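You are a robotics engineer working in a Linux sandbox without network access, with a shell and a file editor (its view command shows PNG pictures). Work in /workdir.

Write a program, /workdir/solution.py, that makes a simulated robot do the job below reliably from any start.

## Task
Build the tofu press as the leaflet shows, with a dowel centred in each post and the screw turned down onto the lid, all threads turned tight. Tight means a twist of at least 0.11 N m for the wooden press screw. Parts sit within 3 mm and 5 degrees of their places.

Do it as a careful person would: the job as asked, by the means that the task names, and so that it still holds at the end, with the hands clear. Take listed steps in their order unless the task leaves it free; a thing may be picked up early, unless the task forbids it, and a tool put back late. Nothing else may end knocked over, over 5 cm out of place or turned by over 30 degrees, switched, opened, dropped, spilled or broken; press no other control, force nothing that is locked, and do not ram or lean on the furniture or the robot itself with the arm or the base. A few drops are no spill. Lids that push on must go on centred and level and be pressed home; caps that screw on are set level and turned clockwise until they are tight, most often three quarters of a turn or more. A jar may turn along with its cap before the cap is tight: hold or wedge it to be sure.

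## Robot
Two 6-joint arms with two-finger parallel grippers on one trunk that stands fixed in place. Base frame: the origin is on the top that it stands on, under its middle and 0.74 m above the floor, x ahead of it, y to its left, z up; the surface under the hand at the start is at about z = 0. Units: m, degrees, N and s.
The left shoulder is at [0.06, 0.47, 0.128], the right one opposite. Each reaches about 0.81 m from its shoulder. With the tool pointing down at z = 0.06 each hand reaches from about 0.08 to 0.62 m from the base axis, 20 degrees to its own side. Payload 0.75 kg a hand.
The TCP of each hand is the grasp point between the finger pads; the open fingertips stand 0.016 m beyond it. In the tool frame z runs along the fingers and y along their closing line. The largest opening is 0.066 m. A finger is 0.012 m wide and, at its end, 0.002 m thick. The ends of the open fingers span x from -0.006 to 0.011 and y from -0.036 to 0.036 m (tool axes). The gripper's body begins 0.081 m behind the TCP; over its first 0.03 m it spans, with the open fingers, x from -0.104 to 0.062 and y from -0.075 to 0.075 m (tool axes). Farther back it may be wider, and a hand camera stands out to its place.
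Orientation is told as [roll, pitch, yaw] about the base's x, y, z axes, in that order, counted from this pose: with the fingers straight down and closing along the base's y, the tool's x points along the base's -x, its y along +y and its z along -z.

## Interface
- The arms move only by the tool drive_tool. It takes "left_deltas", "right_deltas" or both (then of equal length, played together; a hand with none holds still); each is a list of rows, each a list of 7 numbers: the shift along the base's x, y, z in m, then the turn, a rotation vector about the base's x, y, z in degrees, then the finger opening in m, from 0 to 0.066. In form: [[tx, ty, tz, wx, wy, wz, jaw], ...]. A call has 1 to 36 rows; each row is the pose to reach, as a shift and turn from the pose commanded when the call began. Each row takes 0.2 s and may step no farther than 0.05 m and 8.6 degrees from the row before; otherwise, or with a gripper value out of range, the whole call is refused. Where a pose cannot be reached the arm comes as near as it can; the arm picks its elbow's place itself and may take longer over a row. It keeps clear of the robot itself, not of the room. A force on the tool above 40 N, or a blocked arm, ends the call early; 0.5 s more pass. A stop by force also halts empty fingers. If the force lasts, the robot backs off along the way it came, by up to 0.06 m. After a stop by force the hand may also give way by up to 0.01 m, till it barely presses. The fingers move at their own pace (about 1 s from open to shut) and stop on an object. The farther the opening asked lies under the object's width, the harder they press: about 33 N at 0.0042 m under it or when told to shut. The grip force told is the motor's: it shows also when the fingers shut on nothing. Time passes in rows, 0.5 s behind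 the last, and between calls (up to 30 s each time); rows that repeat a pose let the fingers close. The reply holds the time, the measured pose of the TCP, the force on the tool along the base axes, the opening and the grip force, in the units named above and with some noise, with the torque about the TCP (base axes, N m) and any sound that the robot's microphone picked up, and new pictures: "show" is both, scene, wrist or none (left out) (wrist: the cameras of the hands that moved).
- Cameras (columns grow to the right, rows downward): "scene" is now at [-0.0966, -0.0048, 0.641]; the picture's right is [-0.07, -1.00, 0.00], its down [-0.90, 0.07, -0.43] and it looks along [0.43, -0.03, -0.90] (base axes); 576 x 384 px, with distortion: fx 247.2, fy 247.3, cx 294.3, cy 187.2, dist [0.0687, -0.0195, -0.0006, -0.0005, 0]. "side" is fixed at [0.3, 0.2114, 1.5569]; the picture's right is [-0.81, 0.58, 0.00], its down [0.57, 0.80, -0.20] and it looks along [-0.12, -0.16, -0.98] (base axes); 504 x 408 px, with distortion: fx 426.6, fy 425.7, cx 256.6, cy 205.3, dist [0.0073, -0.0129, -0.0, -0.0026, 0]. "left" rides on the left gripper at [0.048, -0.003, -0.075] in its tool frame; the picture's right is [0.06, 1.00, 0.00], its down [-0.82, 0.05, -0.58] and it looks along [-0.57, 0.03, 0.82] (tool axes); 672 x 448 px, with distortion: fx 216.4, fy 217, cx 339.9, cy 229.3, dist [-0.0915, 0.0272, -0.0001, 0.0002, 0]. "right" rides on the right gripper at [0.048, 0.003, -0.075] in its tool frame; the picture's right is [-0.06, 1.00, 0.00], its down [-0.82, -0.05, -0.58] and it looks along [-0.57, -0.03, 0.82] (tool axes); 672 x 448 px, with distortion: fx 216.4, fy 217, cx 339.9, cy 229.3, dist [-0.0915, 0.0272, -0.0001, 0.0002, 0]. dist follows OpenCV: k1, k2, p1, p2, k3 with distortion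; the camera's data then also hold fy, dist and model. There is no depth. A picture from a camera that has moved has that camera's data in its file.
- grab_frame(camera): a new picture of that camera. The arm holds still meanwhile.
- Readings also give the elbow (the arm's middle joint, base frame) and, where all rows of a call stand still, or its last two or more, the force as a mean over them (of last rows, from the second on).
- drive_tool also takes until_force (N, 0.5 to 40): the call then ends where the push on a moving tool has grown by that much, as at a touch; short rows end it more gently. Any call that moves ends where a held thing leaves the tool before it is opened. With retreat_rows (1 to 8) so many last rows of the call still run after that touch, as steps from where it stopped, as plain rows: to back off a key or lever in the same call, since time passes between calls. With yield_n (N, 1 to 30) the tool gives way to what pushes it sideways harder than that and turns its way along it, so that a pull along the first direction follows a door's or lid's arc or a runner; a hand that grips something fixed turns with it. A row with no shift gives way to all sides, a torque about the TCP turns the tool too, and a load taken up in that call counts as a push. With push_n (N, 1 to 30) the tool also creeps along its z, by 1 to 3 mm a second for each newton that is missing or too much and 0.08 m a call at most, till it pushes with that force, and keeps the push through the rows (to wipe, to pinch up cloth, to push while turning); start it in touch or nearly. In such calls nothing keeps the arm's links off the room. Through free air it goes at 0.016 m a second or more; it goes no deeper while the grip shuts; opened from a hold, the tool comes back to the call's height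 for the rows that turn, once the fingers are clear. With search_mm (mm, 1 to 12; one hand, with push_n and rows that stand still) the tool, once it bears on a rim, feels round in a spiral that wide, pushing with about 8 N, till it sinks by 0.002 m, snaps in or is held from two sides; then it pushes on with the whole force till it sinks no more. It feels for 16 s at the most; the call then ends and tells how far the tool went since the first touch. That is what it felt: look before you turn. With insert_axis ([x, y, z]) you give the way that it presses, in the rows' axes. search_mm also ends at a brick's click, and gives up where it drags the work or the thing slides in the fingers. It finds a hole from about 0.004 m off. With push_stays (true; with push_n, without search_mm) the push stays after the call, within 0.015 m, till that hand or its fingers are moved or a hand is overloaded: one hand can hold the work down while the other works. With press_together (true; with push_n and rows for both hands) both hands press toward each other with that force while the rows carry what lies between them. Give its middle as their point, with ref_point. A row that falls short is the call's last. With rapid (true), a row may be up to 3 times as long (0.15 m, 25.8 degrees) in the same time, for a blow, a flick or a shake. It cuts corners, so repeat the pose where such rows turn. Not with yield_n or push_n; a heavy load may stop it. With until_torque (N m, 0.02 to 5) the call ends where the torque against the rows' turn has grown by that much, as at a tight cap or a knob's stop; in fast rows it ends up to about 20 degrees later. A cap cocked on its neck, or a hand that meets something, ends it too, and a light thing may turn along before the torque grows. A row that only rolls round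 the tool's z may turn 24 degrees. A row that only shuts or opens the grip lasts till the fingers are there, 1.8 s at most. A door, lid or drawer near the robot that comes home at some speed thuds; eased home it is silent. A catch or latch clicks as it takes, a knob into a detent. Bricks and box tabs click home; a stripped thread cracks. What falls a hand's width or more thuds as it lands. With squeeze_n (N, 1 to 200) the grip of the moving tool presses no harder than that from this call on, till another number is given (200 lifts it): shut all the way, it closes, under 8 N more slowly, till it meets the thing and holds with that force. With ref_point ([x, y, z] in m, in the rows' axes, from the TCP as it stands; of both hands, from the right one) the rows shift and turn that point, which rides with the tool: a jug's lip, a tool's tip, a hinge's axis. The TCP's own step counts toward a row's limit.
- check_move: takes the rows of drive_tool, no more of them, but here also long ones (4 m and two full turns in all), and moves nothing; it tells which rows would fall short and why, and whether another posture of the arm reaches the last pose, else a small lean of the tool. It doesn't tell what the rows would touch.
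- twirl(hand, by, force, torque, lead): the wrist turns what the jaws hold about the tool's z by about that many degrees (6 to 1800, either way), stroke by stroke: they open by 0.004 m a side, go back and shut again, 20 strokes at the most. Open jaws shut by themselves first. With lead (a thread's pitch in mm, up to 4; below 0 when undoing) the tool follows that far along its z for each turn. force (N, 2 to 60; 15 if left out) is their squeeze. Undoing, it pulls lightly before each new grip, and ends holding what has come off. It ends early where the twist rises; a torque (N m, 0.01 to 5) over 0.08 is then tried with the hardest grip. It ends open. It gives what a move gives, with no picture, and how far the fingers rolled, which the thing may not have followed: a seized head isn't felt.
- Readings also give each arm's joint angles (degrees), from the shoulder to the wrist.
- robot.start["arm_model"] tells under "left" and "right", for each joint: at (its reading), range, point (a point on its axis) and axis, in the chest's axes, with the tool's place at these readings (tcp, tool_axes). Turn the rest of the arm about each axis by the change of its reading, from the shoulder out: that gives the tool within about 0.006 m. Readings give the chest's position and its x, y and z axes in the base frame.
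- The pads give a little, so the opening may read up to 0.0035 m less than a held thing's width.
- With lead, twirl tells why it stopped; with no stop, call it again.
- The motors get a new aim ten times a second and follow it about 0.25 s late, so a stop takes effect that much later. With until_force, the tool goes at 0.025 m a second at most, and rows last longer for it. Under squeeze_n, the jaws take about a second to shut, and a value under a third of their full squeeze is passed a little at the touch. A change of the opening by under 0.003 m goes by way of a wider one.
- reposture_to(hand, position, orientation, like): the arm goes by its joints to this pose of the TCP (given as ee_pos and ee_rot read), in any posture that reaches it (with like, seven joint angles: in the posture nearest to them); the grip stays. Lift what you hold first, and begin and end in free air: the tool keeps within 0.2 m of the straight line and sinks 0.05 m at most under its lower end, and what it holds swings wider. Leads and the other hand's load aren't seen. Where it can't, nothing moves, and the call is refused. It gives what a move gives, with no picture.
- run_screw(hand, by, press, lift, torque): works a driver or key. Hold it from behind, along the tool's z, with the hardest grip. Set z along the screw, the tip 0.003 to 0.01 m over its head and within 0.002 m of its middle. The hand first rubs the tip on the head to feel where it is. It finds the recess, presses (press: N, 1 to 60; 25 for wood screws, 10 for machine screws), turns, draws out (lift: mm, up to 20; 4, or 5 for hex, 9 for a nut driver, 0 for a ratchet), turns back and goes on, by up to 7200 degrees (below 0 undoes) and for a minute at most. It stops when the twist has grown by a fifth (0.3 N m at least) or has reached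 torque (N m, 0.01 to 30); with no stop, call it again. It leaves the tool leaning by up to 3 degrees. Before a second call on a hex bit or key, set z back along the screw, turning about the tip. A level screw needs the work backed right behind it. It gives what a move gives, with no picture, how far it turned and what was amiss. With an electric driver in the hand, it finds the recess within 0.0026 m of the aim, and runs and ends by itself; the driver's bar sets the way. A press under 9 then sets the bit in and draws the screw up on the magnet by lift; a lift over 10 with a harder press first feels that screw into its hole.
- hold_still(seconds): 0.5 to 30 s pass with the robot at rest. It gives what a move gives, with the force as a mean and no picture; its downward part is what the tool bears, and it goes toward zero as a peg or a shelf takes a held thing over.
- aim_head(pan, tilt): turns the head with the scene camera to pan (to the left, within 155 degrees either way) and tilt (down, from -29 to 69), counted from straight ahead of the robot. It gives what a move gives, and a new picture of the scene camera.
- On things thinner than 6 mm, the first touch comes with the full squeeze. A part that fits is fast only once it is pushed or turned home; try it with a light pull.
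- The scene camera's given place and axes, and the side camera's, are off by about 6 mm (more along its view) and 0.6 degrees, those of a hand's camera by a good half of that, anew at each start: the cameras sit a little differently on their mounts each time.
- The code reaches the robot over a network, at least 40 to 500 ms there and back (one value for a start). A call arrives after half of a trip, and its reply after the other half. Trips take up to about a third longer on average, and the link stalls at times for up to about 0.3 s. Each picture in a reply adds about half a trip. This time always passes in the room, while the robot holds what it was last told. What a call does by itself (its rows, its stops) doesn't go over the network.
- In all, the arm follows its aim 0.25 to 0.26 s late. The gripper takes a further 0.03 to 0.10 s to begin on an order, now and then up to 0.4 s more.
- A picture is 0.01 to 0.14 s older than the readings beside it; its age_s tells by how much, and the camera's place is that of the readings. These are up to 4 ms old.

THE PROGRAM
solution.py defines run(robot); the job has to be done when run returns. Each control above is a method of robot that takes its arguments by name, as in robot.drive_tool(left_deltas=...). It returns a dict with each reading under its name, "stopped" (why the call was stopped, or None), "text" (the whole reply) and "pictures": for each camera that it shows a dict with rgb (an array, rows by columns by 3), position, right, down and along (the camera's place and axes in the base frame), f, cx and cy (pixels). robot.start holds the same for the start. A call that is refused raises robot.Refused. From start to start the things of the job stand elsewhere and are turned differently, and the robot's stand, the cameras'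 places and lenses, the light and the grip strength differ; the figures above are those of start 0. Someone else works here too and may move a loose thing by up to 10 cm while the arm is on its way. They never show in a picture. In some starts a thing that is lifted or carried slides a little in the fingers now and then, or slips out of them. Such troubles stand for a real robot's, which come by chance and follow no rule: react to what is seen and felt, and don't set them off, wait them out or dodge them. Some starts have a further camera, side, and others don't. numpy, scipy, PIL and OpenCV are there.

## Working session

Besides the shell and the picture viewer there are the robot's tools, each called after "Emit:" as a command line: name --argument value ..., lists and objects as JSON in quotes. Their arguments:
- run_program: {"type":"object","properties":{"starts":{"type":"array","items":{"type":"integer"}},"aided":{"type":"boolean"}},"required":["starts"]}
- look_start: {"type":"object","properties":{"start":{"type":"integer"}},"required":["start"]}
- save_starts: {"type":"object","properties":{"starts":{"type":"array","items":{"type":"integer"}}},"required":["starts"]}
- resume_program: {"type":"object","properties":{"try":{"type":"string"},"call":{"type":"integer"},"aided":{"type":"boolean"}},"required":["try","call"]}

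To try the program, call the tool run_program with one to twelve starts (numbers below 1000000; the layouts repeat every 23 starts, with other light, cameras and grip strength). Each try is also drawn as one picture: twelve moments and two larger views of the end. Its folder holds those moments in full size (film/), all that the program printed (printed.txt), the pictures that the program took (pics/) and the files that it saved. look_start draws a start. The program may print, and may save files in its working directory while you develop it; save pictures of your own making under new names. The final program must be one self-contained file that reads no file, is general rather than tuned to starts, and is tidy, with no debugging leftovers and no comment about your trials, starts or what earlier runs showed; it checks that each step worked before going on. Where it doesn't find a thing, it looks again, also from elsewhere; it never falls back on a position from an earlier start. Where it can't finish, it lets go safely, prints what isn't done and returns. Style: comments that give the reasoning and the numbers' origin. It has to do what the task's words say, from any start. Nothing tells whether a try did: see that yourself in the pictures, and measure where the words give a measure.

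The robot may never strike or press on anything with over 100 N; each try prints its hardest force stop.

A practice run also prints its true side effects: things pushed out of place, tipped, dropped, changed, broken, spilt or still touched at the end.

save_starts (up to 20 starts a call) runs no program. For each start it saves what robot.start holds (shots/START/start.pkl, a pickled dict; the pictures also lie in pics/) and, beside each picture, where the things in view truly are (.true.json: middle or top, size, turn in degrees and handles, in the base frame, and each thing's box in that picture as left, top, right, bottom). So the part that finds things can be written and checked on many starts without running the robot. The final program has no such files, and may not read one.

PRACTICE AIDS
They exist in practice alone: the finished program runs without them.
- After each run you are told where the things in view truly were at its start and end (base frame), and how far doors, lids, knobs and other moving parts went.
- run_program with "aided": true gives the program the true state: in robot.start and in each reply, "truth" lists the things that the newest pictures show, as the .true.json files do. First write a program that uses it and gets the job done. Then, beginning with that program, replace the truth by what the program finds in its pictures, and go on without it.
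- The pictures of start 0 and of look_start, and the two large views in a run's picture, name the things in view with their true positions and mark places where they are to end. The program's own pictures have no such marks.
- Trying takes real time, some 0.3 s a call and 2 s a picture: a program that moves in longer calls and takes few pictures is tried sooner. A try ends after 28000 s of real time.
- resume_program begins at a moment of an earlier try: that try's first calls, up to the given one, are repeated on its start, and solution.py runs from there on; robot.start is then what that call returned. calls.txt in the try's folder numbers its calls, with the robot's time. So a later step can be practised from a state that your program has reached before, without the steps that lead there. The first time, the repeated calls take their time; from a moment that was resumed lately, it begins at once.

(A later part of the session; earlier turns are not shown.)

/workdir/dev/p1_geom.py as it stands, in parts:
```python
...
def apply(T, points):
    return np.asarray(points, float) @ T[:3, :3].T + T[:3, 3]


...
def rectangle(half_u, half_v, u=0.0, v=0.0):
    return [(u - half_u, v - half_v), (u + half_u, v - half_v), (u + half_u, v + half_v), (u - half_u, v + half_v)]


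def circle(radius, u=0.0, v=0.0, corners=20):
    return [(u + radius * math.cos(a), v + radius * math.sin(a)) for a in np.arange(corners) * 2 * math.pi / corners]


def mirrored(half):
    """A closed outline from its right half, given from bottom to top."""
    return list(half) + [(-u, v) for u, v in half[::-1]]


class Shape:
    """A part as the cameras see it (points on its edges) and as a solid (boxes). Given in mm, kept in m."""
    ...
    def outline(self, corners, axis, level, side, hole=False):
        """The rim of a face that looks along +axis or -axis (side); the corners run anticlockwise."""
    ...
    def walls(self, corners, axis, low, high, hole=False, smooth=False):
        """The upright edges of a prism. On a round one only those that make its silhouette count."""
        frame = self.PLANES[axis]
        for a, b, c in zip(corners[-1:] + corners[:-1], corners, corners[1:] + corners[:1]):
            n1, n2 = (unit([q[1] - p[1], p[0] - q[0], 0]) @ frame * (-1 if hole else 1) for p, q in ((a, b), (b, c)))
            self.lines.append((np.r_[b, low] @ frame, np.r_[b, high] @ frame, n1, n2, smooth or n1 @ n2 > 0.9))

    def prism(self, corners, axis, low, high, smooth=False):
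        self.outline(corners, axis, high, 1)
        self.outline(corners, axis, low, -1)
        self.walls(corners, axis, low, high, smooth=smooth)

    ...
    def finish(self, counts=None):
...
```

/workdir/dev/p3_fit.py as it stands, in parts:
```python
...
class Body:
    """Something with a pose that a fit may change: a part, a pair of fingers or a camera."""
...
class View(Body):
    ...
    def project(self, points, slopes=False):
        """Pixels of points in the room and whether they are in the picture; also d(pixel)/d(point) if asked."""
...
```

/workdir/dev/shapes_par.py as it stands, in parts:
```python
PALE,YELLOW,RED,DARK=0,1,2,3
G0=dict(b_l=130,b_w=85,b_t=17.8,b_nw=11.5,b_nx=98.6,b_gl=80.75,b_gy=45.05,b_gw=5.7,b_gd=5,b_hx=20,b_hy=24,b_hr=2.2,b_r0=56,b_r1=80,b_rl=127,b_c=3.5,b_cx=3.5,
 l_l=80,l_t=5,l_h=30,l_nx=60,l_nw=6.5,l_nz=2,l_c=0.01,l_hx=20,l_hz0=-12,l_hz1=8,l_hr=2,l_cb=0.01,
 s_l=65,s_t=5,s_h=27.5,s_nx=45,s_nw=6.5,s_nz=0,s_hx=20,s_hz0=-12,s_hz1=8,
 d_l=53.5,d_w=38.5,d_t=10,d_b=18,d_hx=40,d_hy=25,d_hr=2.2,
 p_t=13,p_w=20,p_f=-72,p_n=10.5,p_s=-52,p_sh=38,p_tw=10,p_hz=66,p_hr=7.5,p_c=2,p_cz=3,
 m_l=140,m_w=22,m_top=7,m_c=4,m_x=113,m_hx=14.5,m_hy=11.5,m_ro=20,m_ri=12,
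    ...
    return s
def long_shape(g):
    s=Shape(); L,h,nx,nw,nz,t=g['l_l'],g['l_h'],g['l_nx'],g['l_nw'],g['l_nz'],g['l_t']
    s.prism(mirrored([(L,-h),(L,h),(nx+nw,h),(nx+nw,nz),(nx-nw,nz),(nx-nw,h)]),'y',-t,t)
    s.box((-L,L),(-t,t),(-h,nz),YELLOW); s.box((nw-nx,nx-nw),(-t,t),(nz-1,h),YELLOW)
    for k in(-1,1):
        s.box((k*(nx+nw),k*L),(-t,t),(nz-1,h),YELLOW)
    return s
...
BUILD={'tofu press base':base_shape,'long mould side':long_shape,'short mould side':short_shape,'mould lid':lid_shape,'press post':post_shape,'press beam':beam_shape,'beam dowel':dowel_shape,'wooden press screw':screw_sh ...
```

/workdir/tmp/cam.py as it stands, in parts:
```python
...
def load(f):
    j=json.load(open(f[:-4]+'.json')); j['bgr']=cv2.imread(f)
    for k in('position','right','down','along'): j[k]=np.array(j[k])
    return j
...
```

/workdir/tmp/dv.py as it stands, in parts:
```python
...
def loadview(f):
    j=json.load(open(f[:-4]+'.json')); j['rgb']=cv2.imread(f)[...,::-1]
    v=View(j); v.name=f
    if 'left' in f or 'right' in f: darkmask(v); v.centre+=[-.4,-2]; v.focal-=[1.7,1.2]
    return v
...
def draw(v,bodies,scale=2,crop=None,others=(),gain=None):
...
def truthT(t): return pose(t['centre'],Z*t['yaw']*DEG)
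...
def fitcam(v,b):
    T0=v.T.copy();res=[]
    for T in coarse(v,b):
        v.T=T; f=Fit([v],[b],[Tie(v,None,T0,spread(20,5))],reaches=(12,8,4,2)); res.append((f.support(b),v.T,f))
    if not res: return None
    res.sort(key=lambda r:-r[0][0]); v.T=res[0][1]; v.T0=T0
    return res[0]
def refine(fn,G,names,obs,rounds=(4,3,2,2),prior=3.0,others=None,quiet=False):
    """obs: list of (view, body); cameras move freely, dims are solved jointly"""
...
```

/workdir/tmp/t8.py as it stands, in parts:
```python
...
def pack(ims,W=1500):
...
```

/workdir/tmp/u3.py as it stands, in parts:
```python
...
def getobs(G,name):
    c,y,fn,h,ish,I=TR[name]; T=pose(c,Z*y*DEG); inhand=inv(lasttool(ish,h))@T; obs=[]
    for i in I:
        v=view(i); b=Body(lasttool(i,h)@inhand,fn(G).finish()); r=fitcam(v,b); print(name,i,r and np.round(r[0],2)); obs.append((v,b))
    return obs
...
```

View /workdir/tmp/a.png

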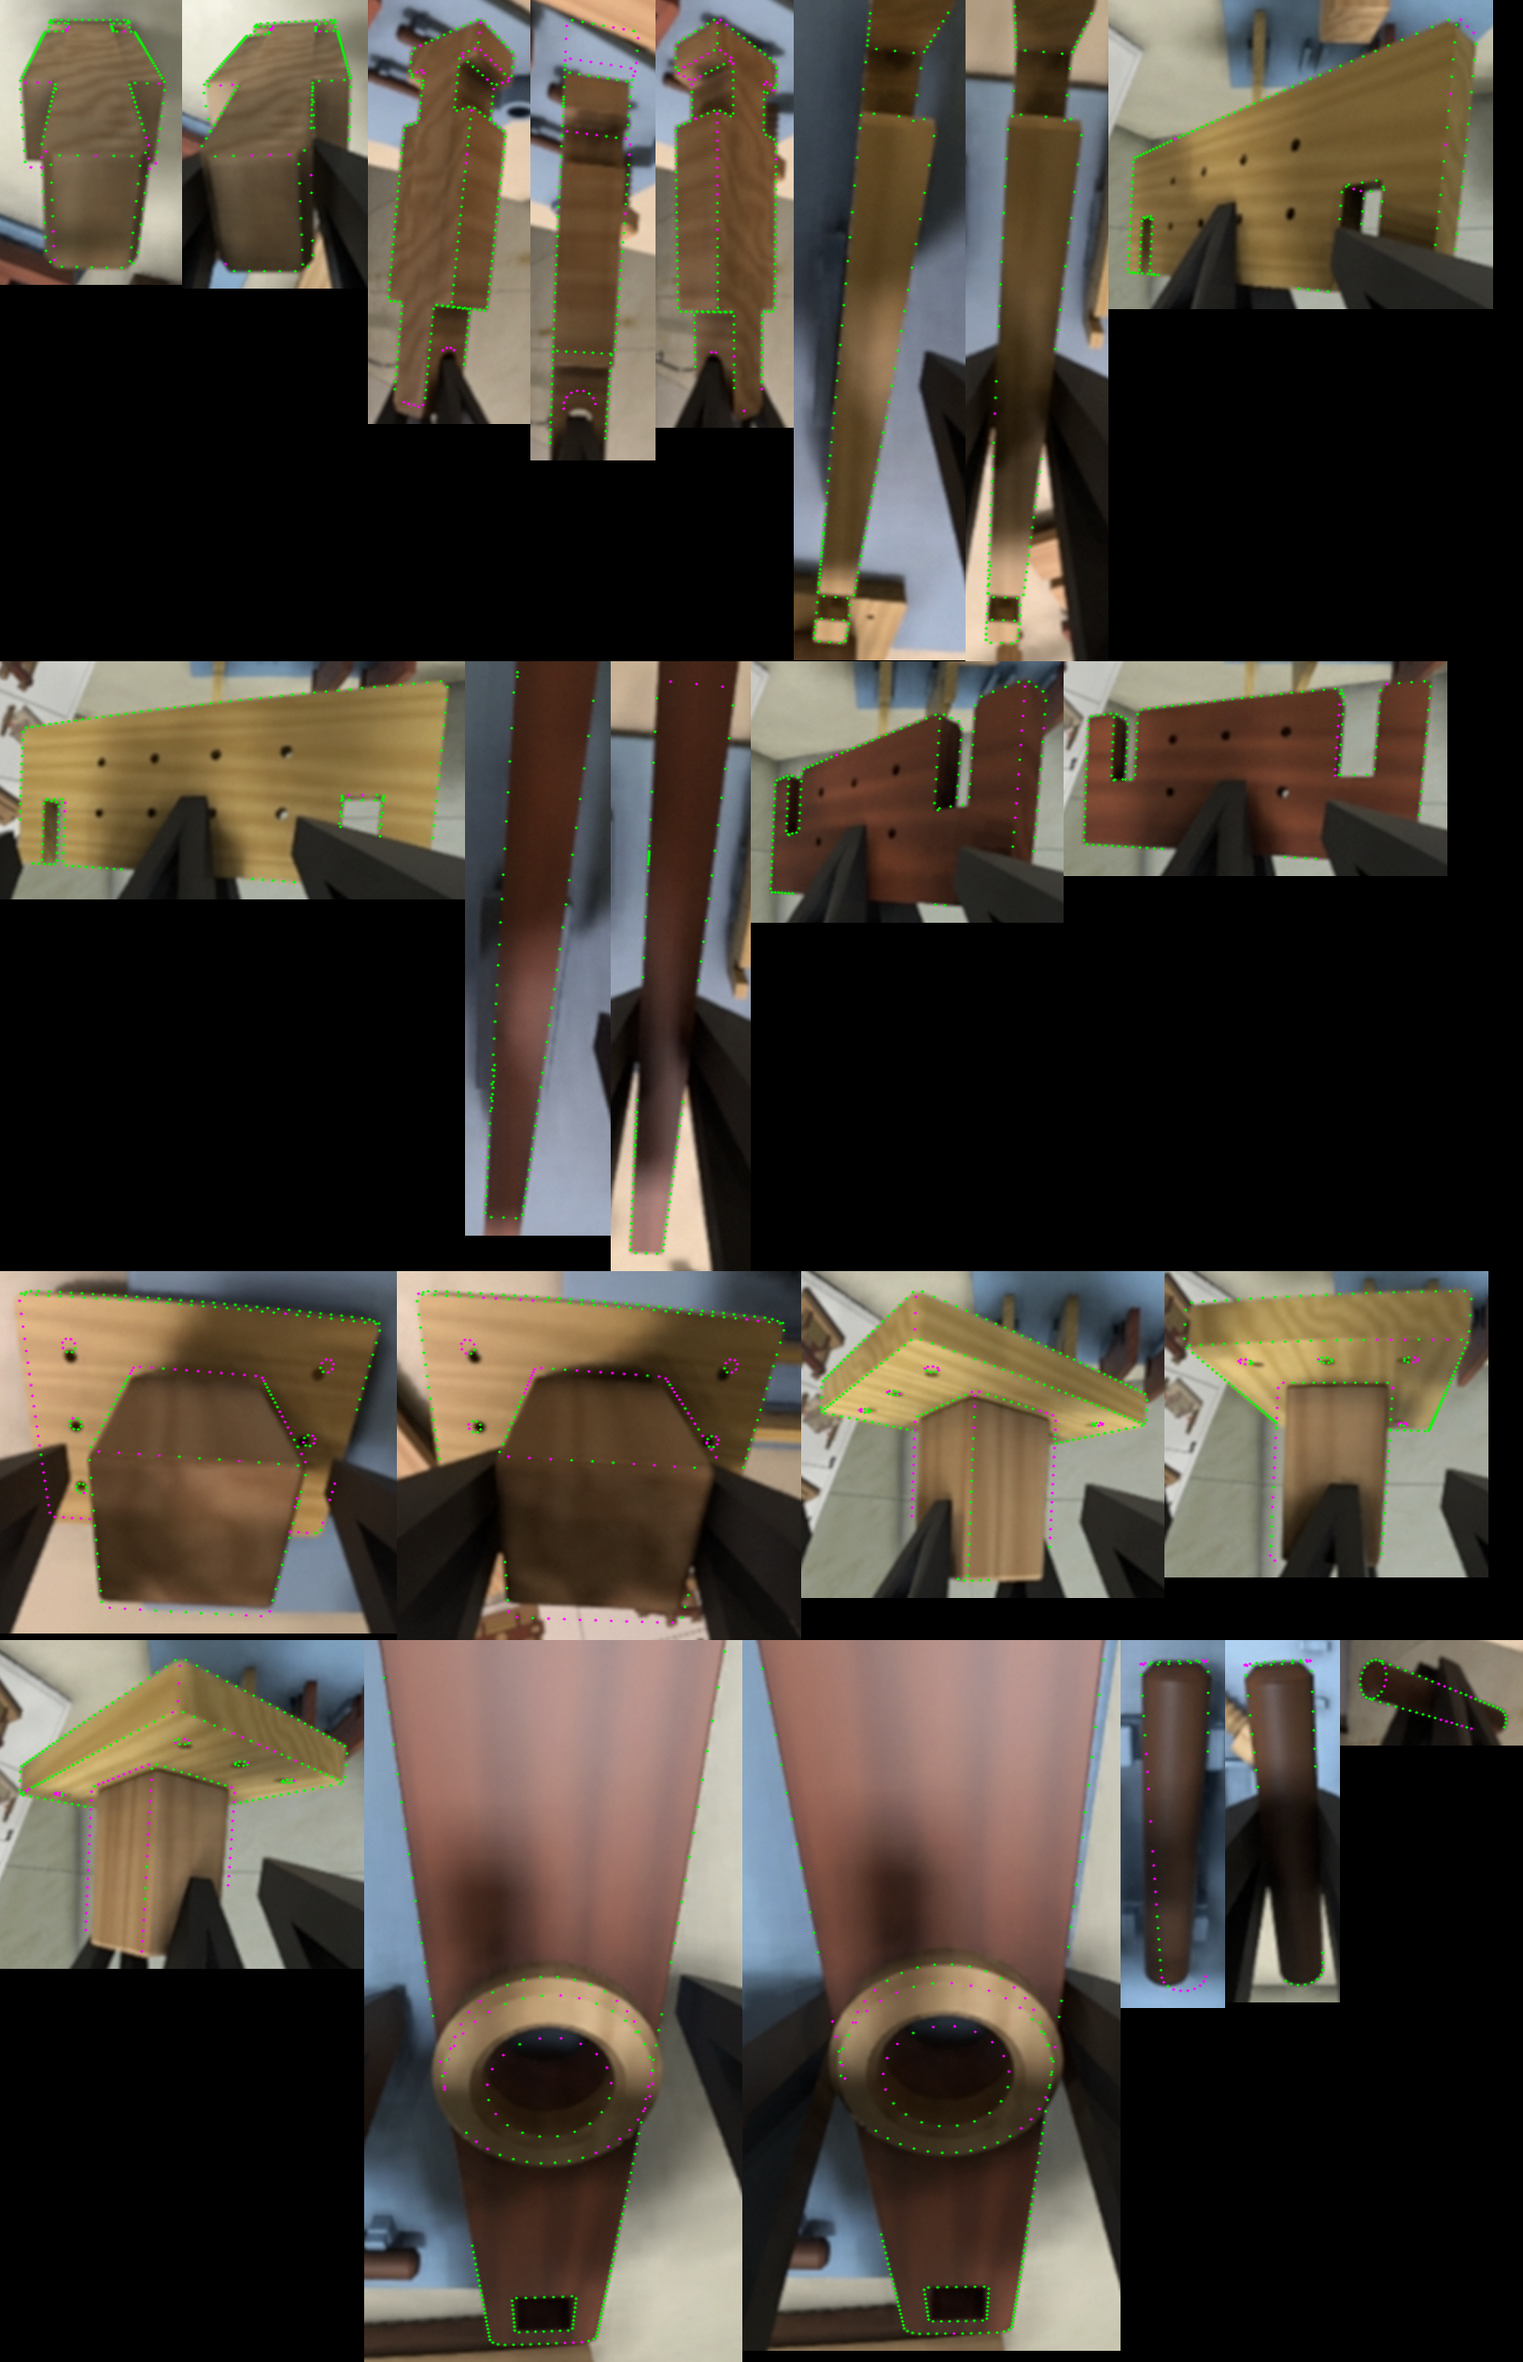

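```bash
cd /workdir && cat tmp/t8.py; ls runs/004_start0/pics | grep png | tr '\n' ' '; cat > tmp/u4.py <<'E'
__name__='x'
exec(open('/workdir/tmp/u3.py').read())
G=dict(G0); G.update(p_f=-68,p_s=-46,p_sh=36,p_hz=64,p_hr=6.5,l_nw=6,s_nw=6,d_t=12,d_b=18)
def rectify(v,b,axis,level,ur,vr,s=8):
    fr=Shape.PLANES[axis]; U,V=np.meshgrid(np.arange(ur[0],ur[1],1/s),np.arange(vr[1],vr[0],-1/s))
    P=np.stack([U,V,np.full_like(U,level)],-1)@fr*1e-3
    px,_=v.project(P@b.T[:3,:3].T+b.T[:3,3]); im=cv2.remap(v.rgb[...,::-1].copy(),px.astype(np.float32),None,cv2.INTER_CUBIC)
    im=(255*np.clip(im/np.percentile(im,99.5),0,1)**0.7).astype(np.uint8)
    for u in range(int(ur[0]//10*10),int(ur[1])+1,10):
        for w in range(int(vr[0]//10*10),int(vr[1])+1,10):
            cv2.drawMarker(im,(int((u-ur[0])*s),int((vr[1]-w)*s)),(255,0,0) if u and w else (0,0,255),cv2.MARKER_CROSS,7)
    return im
def near(v,b,axis,t):
    e=apply(inv(b.T),v.T[:3,3])@Shape.PLANES[axis][2]; return np.sign(e)*t
if 1:
    ims=[]
    o=getobs(G,'long'); v,b=o[3]; ims.append(rectify(v,b,'y',near(v,b,'y',5),(-85,85),(-35,35),5))
    o=getobs(G,'short'); v,b=o[3]; ims.append(rectify(v,b,'y',near(v,b,'y',5),(-70,70),(-35,35),5))
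    o=getobs(G,'post')
    for v,b in (o[2],o[4]): ims.append(rectify(v,b,'x',near(v,b,'x',13),(-30,30),(-88,88),5))
    v,b=o[2]; ims.append(rectify(v,b,'y',near(v,b,'y',10),(-30,30),(-88,88),5))
    v,b=o[4]; ims.append(rectify(v,b,'y',near(v,b,'y',20),(-30,30),(-88,88),5))
    cv2.imwrite('tmp/a.png',pack(ims,1600))
E
python3 tmp/u4.py
```

```text
from dv import *
TT={}
for t in json.load(open('shots/0/pics/000_scene.true.json'))['things']: TT.setdefault(t['name'],[]).append(truthT(t))
jobs=[('press post',1,'028_right'),('press post',1,'036_right'),('press post',0,'040_right'),('press beam',0,'040_right'),('press beam',0,'044_right'),('wooden press screw',0,'052_right'),('wooden press screw',0,'056_right'),
('mould lid',0,'059_left'),('mould lid',0,'063_left'),('long mould side',1,'071_left'),('long mould side',0,'071_left'),('short mould side',0,'067_left')]
ims=[]
for n,i,f in jobs:
    b=Body(TT[n][i],BUILD[n](G0).finish()); v=loadview(f'runs/004_start0/pics/{f}.png'); r=fitcam(v,b); print(n,f,r[0])
    ims.append(draw(v,[b],3,6))
def pack(ims,W=1500):
    rows=[];cur=[];w=0
    for i in ims:
        if w+i.shape[1]>W and cur: rows.append(cur);cur=[];w=0
        cur.append(i);w+=i.shape[1]
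    rows.append(cur); H=sum(max(i.shape[0] for i in r) for r in rows); M=np.zeros((H,max(sum(i.shape[1] for i in r) for r in rows),3),np.uint8); y=0
    for r in rows:
        x=0
        for i in r: M[y:y+i.shape[0],x:x+i.shape[1]]=i; x+=i.shape[1]
        y+=max(i.shape[0] for i in r)
    return M
cv2.imwrite('tmp/a.png',pack([ims[k] for k in (0,1,2,5,6,8,3,7,9,11)],1700))
000_left.png 000_right.png 000_scene.png 000_side.png 004_right.png 008_right.png 012_right.png 016_right.png 020_right.png 024_right.png 028_right.png 032_right.png 036_right.png 040_right.png 044_right.png 048_right.png 052_right.png 056_right.png 059_left.png 063_left.png 067_left.png 071_left.png 075_left.png long 97 [  0.98 116.82]
long 101 [  0.95 101.74]
long 105 [  0.91 136.57]
long 107 [  0.94 140.71]
short 120 [ 0.99 63.  ]
short 124 [ 0.96 75.69]
short 128 [  0.9  129.08]
short 130 [  0.93 134.24]
post 16 [  0.82 138.27]
post 20 [  0.85 114.07]
post 23 [  0.85 208.55]
post 25 [  0.9  134.28]
post 27 [  0.82 200.28]
```

View /workdir/tmp/a.png

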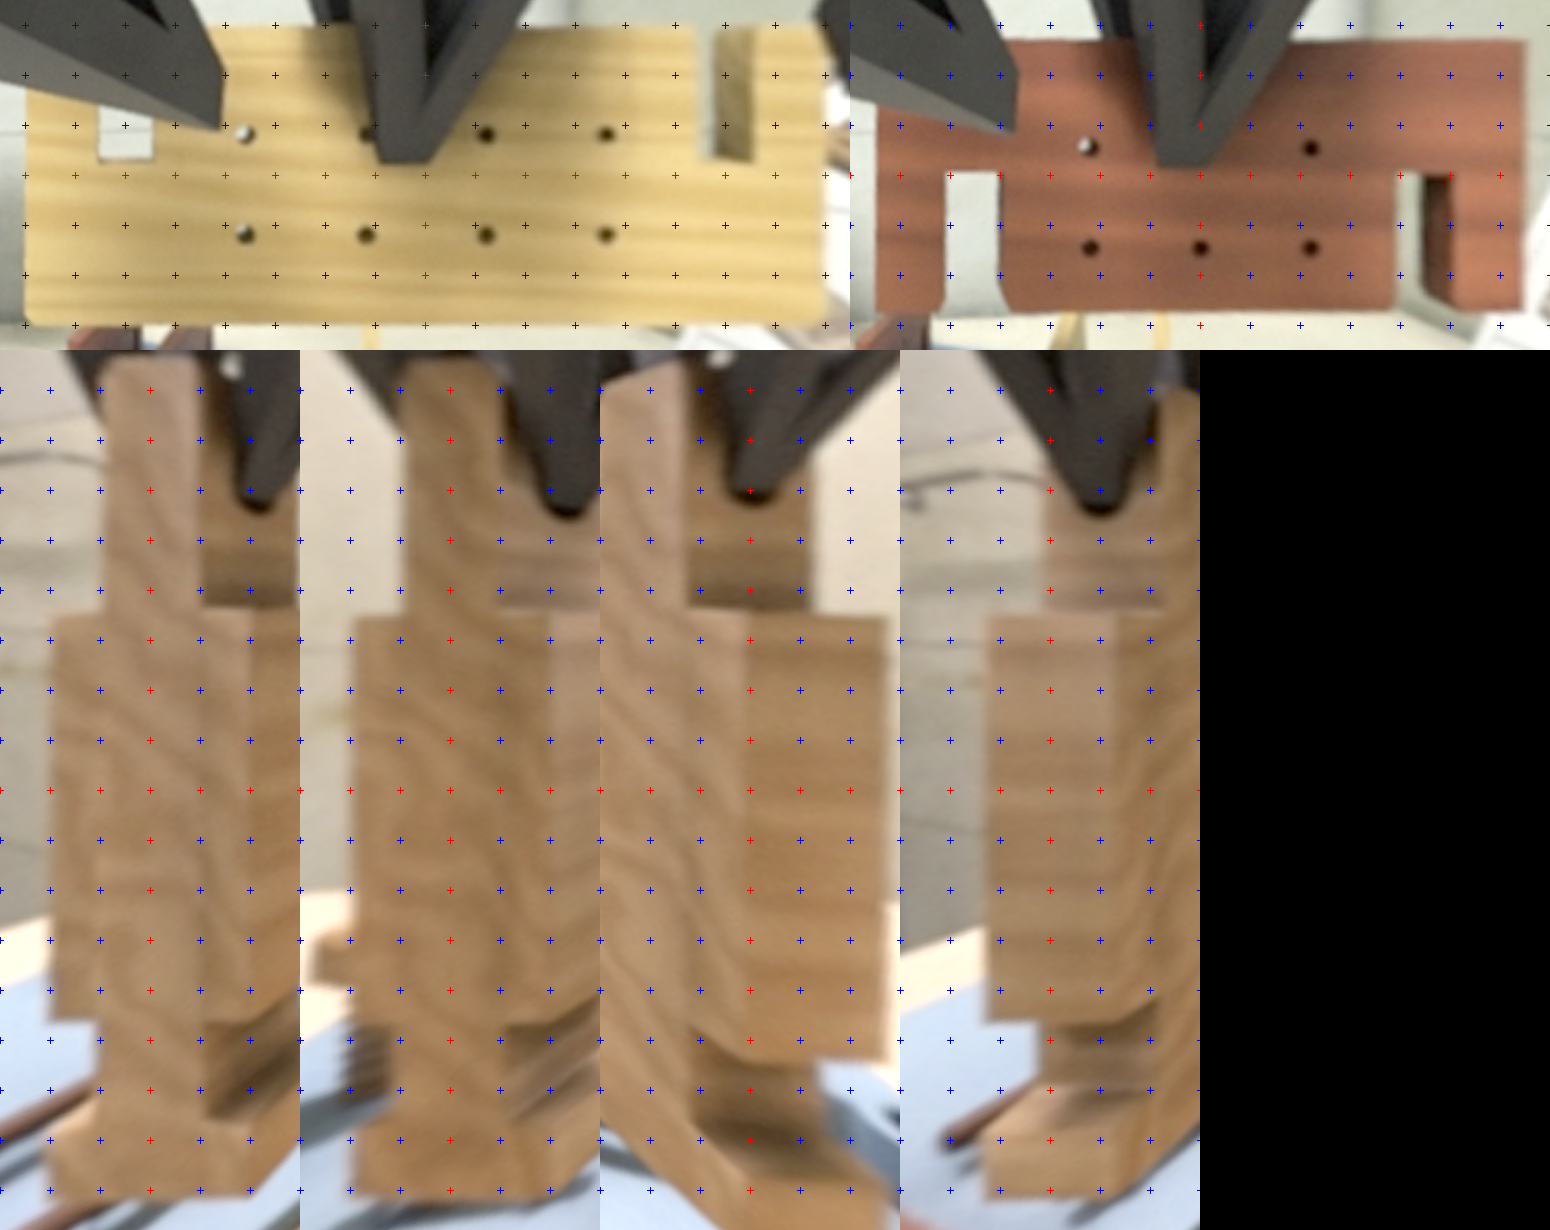

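```bash
cd /workdir && python3 - <<'E'
s=open('dev/shapes_par.py').read()
a=s.index('def long_shape'); b=s.index('BUILD=')
s=s[:a]+'''G0.update(l_nw=5.6,l_nz=3,l_c=1.5,l_hx=24,l_hz0=-12,l_hz1=8,l_hr=2,s_nw=5.6,s_nz=0.5,s_c=2,s_cz=5,s_hx=22,s_hz0=-14.5,s_hz1=5.5,
 d_t=12,d_b=20,d_bw=18,d_hx=38,d_hy=22,d_c=2,p_f=-69,p_f2=-66,p_n=10.8,p_s=-47,p_sh=31.5,p_hz=60,p_hr=6.5,p_c=1.5,p_cz=3,m_ro=21.5,m_ri=11.5,m_rc=14,m_rz=12,m_rt=20,w_c=2)
def long_shape(g):
    s=Shape(); L,h,nx,nw,nz,t,c=g['l_l'],g['l_h'],g['l_nx'],g['l_nw'],g['l_nz'],g['l_t'],g['l_c']
    s.prism(mirrored([(L-c,-h),(L,c-h),(L,h),(nx+nw,h),(nx+nw,nz),(nx-nw,nz),(nx-nw,h)]),'y',-t,t)
    s.box((-L,L),(-t,t),(c-h,nz),YELLOW); s.box((nw-nx,nx-nw),(-t,t),(nz-1,h),YELLOW)
    for k in(-1,1):
        s.box((k*(nx+nw),k*L),(-t,t),(nz-1,h),YELLOW)
        for i in(-1.5,-.5,.5,1.5):
            for z in('l_hz0','l_hz1'): s.outline(circle(g['l_hr'],i*g['l_hx'],g[z],8),'y',k*t,k,hole=True)
    return s
def short_shape(g):
    s=Shape(); L,h,nx,nw,nz,t,c,cz=g['s_l'],g['s_h'],g['s_nx'],g['s_nw'],g['s_nz'],g['s_t'],g['s_c'],g['s_cz']
    s.prism(mirrored([(nx-nw-c,-h),(nx-nw,cz-h),(nx-nw,nz),(nx+nw,nz),(nx+nw,cz-h),(nx+nw+c,-h),(L,-h),(L,h)]),'y',-t,t)
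    s.box((-L,L),(-t,t),(nz,h),RED); s.box((nw-nx,nx-nw),(-t,t),(2-h,nz+1),RED)
    for k in(-1,1):
        s.box((k*(nx+nw),k*L),(-t,t),(2-h,nz+1),RED)
        for i in(-1,0,1):
            for z in('s_hz0','s_hz1'): s.outline(circle(g['l_hr'],i*g['s_hx'],g[z],8),'y',k*t,k,hole=True)
    return s
def lid_shape(g):
    s=Shape(); t=-37.5+g['d_t']; b=g['d_b']; w=g['d_bw']; L,W,c=g['d_l'],g['d_w'],g['d_c']
    s.prism(mirrored([(L-c,-W),(L,c-W),(L,W-c),(L-c,W)]),'z',-37.5,t); s.prism(rectangle(b,w),'z',t,37.5)
    s.box((1-L,L-1),(1-W,W-1),(-37.5,t),YELLOW); s.box((-b,b),(-w,w),(t,37.5),PALE)
    for i in(-1,1):
        for j in(-1,0,1): s.outline(circle(g['d_hr'],i*g['d_hx'],j*g['d_hy'],8),'z',t,1,hole=True)
    return s
def post_shape(g):
    s=Shape(); t,w,n,tw=g['p_t'],g['p_w'],g['p_n'],g['p_tw']
    s.prism(mirrored([(w,-82),(w,g['p_f']),(n,g['p_f2']),(n,g['p_s']),(w,g['p_s']),(w,g['p_sh']),(tw,g['p_sh']),(tw,82-g['p_cz']),(tw-g['p_c'],82)]),'x',-t,t)
    for k in(-1,1): s.outline(circle(g['p_hr'],0,g['p_hz'],16),'y',k*tw,k,hole=True)
    s.box((-t,t),(-w,w),(-82,g['p_f']),PALE); s.box((-t,t),(-n,n),(g['p_f']-1,g['p_s']+1),PALE)
    s.box((-t,t),(-w,w),(g['p_s'],g['p_sh']),PALE); s.box((-t,t),(-tw,tw),(g['p_sh']-1,82-g['p_cz']),PALE)
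    return s
def beam_shape(g):
    s=Shape(); L,w,c,top=g['m_l'],g['m_w'],g['m_c'],g['m_top']
    s.prism(mirrored([(L-c,-w),(L,c-w),(L,w-c),(L-c,w)]),'z',-15,top)
    for k in(-1,1): s.outline(rectangle(g['m_hx'],g['m_hy'],k*g['m_x']),'z',top,1,hole=True)
    s.prism(circle(g['m_ro'],corners=32),'z',top,15,smooth=True); s.outline(circle(g['m_ri'],corners=24),'z',g['m_rz'],1,hole=True); s.outline(circle(g['m_rc'],corners=24),'z',15,1,hole=True)
    s.box((c-L,L-c),(-w,w),(-15,top),RED); s.box((-17,17),(-12,12),(top,11),PALE)
    return s
def dowel_shape(g):
    s=Shape(); c=g['w_c']; L=g['w_l']; r=circle(g['w_r'],corners=20); s.walls(r,'y',c-L,L-c,smooth=True)
    for k in(-1,1): s.outline(circle(g['w_r']-g.get('w_cr',1.5),corners=12),'y',k*L,k)
    s.box((-4.2,4.2),(-36,36),(-4.2,4.2),DARK)
    return s
G0['w_cr']=1.5
def screw_shape(g):
    s=Shape(); m,a=(g['k_r']+g['k_ri'])/2,(g['k_r']-g['k_ri'])/2
    knob=[((m+a*math.cos(6*t))*math.cos(t),(m+a*math.cos(6*t))*math.sin(t)) for t in np.arange(36)*10*DEG]
    s.prism(knob,'z',g['k_z'],39-g['k_c'],smooth=True)
    s.outline(circle(g['k_s']),'z',-39,-1); s.walls(circle(g['k_s']),'z',-39,g['k_z'],smooth=True)
    s.box((-14,14),(-14,14),(g['k_z'],39),PALE); s.box((-7,7),(-7,7),(-39,g['k_z']),PALE)
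    return s
'''+s[b:]
open('dev/shapes_par.py','w').write(s)
E
cat > tmp/u5.py <<'E'
__name__='x'
exec(open('/workdir/tmp/u3.py').read())
TT={}
for t in json.load(open('shots/0/pics/000_scene.true.json'))['things']: TT.setdefault(t['name'],[]).append(truthT(t))
def more(n,jobs,G):
    o=[]
    for i,f in jobs:
        b=Body(TT[n][i],BUILD[n](G).finish()); v=loadview(f'runs/004_start0/pics/{f}.png'); r=fitcam(v,b); print(n,f,np.round(r[0],2)); o.append((v,b))
    return o
G=dict(G0); ims=[]
def do(name,tn,jobs,names):
    global G
    o=(getobs(G,name) if name else [])+more(tn,jobs,G); G=refine(BUILD[tn],G,names.split(),o,rounds=(4,3,2,2,2))
    for v,b in o: b.shape=BUILD[tn](G).finish()
    return o
if __name__=='x' and len(sys.argv)>1:
  if 'post' in sys.argv:
    o=do('post','press post',[(1,'028_right'),(1,'036_right'),(0,'040_right'),(1,'032_right')],'p_f p_f2 p_n p_s p_sh p_tw p_hz p_hr p_c p_cz'); ims+=[draw(v,[b],3,crop=6) for v,b in o]
  if 'sides' in sys.argv:
    do('long','long mould side',[],'l_nx l_nw l_nz l_c l_hx l_hz0 l_hz1 l_hr')
    do('short','short mould side',[],'s_nx s_nw s_nz s_c s_cz s_hx s_hz0 s_hz1')
    o=do('lid','mould lid',[(0,'059_left'),(0,'063_left')],'d_t d_b d_bw d_hx d_hy d_c d_hr');ims+=[draw(v,[b],2,crop=6) for v,b in o[2:]]
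    o=do('dowel','beam dowel',[],'w_c w_cr')
  if 'beam' in sys.argv:
    o=do('beam','press beam',[(0,'040_right'),(0,'044_right'),(0,'048_right')],'m_top m_c m_x m_hx m_hy m_ro m_ri m_rc m_rz');ims+=[draw(v,[b],2,crop=6) for v,b in o[1:]]
    o=do(None,'wooden press screw',[(0,'052_right'),(0,'056_right'),(0,'048_right')],'k_r k_ri k_z k_s k_c');ims+=[draw(v,[b],5,crop=6) for v,b in o]
  cv2.imwrite('tmp/a.png',pack(ims,1900))
E
python3 tmp/u5.py post sides
```

```text
post 16 [  0.83 139.19]
post 20 [  0.84 116.37]
post 23 [  0.9  197.66]
post 25 [  0.9  131.51]
post 27 [  0.81 192.11]
press post 028_right [  0.93 155.37]
press post 036_right [  0.85 225.62]
press post 040_right [ 0.94 72.  ]
press post 032_right [  0.88 138.17]
p_f=-69.00(0.22), p_f2=-66.50(0.24), p_n=11.04(0.14), p_s=-48.39(0.23), p_sh=32.03(0.24), p_tw=9.95(0.06), p_hz=58.99(0.33), p_hr=6.31(0.18), p_c=2.16(0.09), p_cz=3.73(0.38)
long 97 [  0.98 118.68]
long 101 [  0.95 103.61]
long 105 [  0.93 186.34]
long 107 [  0.97 198.77]
l_nx=60.06(0.13), l_nw=5.81(0.07), l_nz=2.16(0.18), l_c=1.90(0.29), l_hx=24.04(0.11), l_hz0=-11.96(0.16), l_hz1=8.10(0.20), l_hr=1.75(0.09)
short 120 [ 0.99 63.  ]
short 124 [ 0.96 76.45]
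short 128 [  0.93 171.52]
short 130 [  0.96 177.2 ]
s_nx=45.20(0.12), s_nw=5.61(0.10), s_nz=0.46(0.22), s_c=1.83(0.35), s_cz=3.27(0.51), s_hx=22.05(0.16), s_hz0=-14.46(0.18), s_hz1=5.66(0.23)
lid 143 [  0.78 230.92]
lid 147 [  0.83 193.81]
lid 150 [  0.9  238.12]
lid 152 [  0.89 176.91]
lid 154 [  0.83 229.68]
mould lid 059_left [  0.91 183.  ]
mould lid 063_left [  0.87 265.2 ]
d_t=11.80(0.08), d_b=19.33(0.05), d_bw=17.24(0.06), d_hx=38.14(0.08), d_hy=21.95(0.10), d_c=1.90(0.15), d_hr=1.81(0.06)
dowel 58 [ 0.65 27.91]
dowel 62 [ 0.97 30.51]
dowel 65 [ 0.72 50.98]
w_c=2.03(3.00), w_cr=1.23(0.26)
```

View /workdir/tmp/a.png

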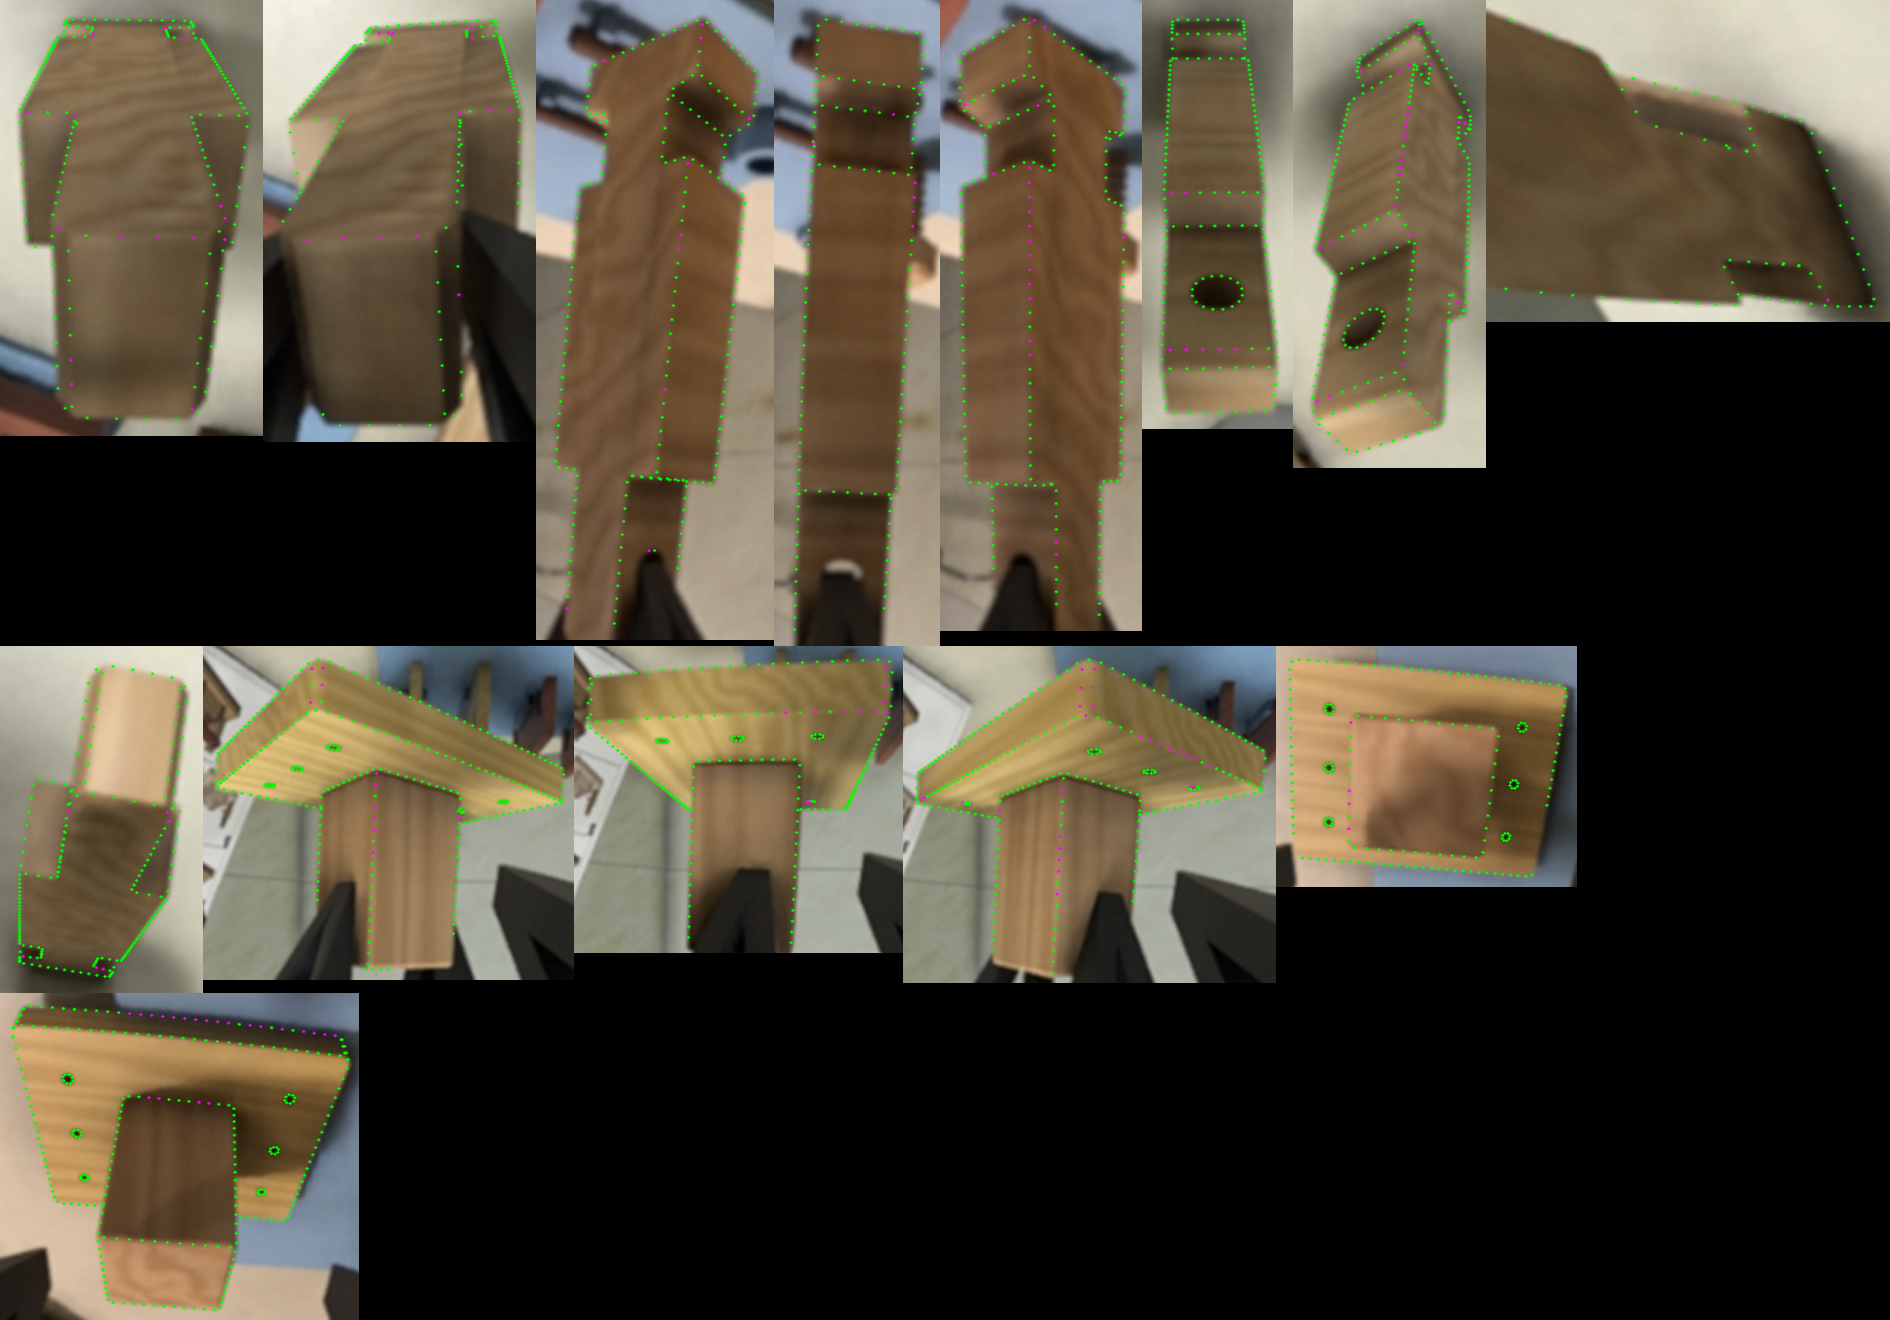

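```bash
cd /workdir && cat >> dev/shapes_par.py <<'E'
G0.update(p_f=-69,p_f2=-66.5,p_n=11,p_s=-48.2,p_sh=32,p_hz=59.5,p_hr=6.5,p_c=2,p_cz=3.5,l_nw=5.7,l_nz=2.2,l_c=2,l_hr=1.8,s_nw=5.7,s_nz=0.4,s_c=2,s_cz=3.5,d_t=12,d_b=19.5,d_bw=17.3,d_hr=1.8,w_cr=1.3)
E
python3 tmp/u5.py beam
```

```text
beam 76 [  0.79 213.84]
beam 78 [  0.79 216.84]
press beam 040_right [  0.9  287.83]
press beam 044_right [  0.85 343.6 ]
press beam 048_right [ 0.96 52.  ]
m_top=6.72(0.18), m_c=3.72(0.29), m_x=112.35(0.15), m_hx=13.87(0.12), m_hy=10.69(0.08), m_ro=21.66(0.07), m_ri=11.70(0.09), m_rc=12.71(0.06), m_rz=12.43(0.23)
wooden press screw 052_right [  0.76 101.  ]
wooden press screw 056_right [ 0.92 52.42]
wooden press screw 048_right [  0.8  101.46]
k_r=22.28(0.35), k_ri=19.45(0.32), k_z=17.14(0.93), k_s=10.53(0.23), k_c=2.78(1.12)
```

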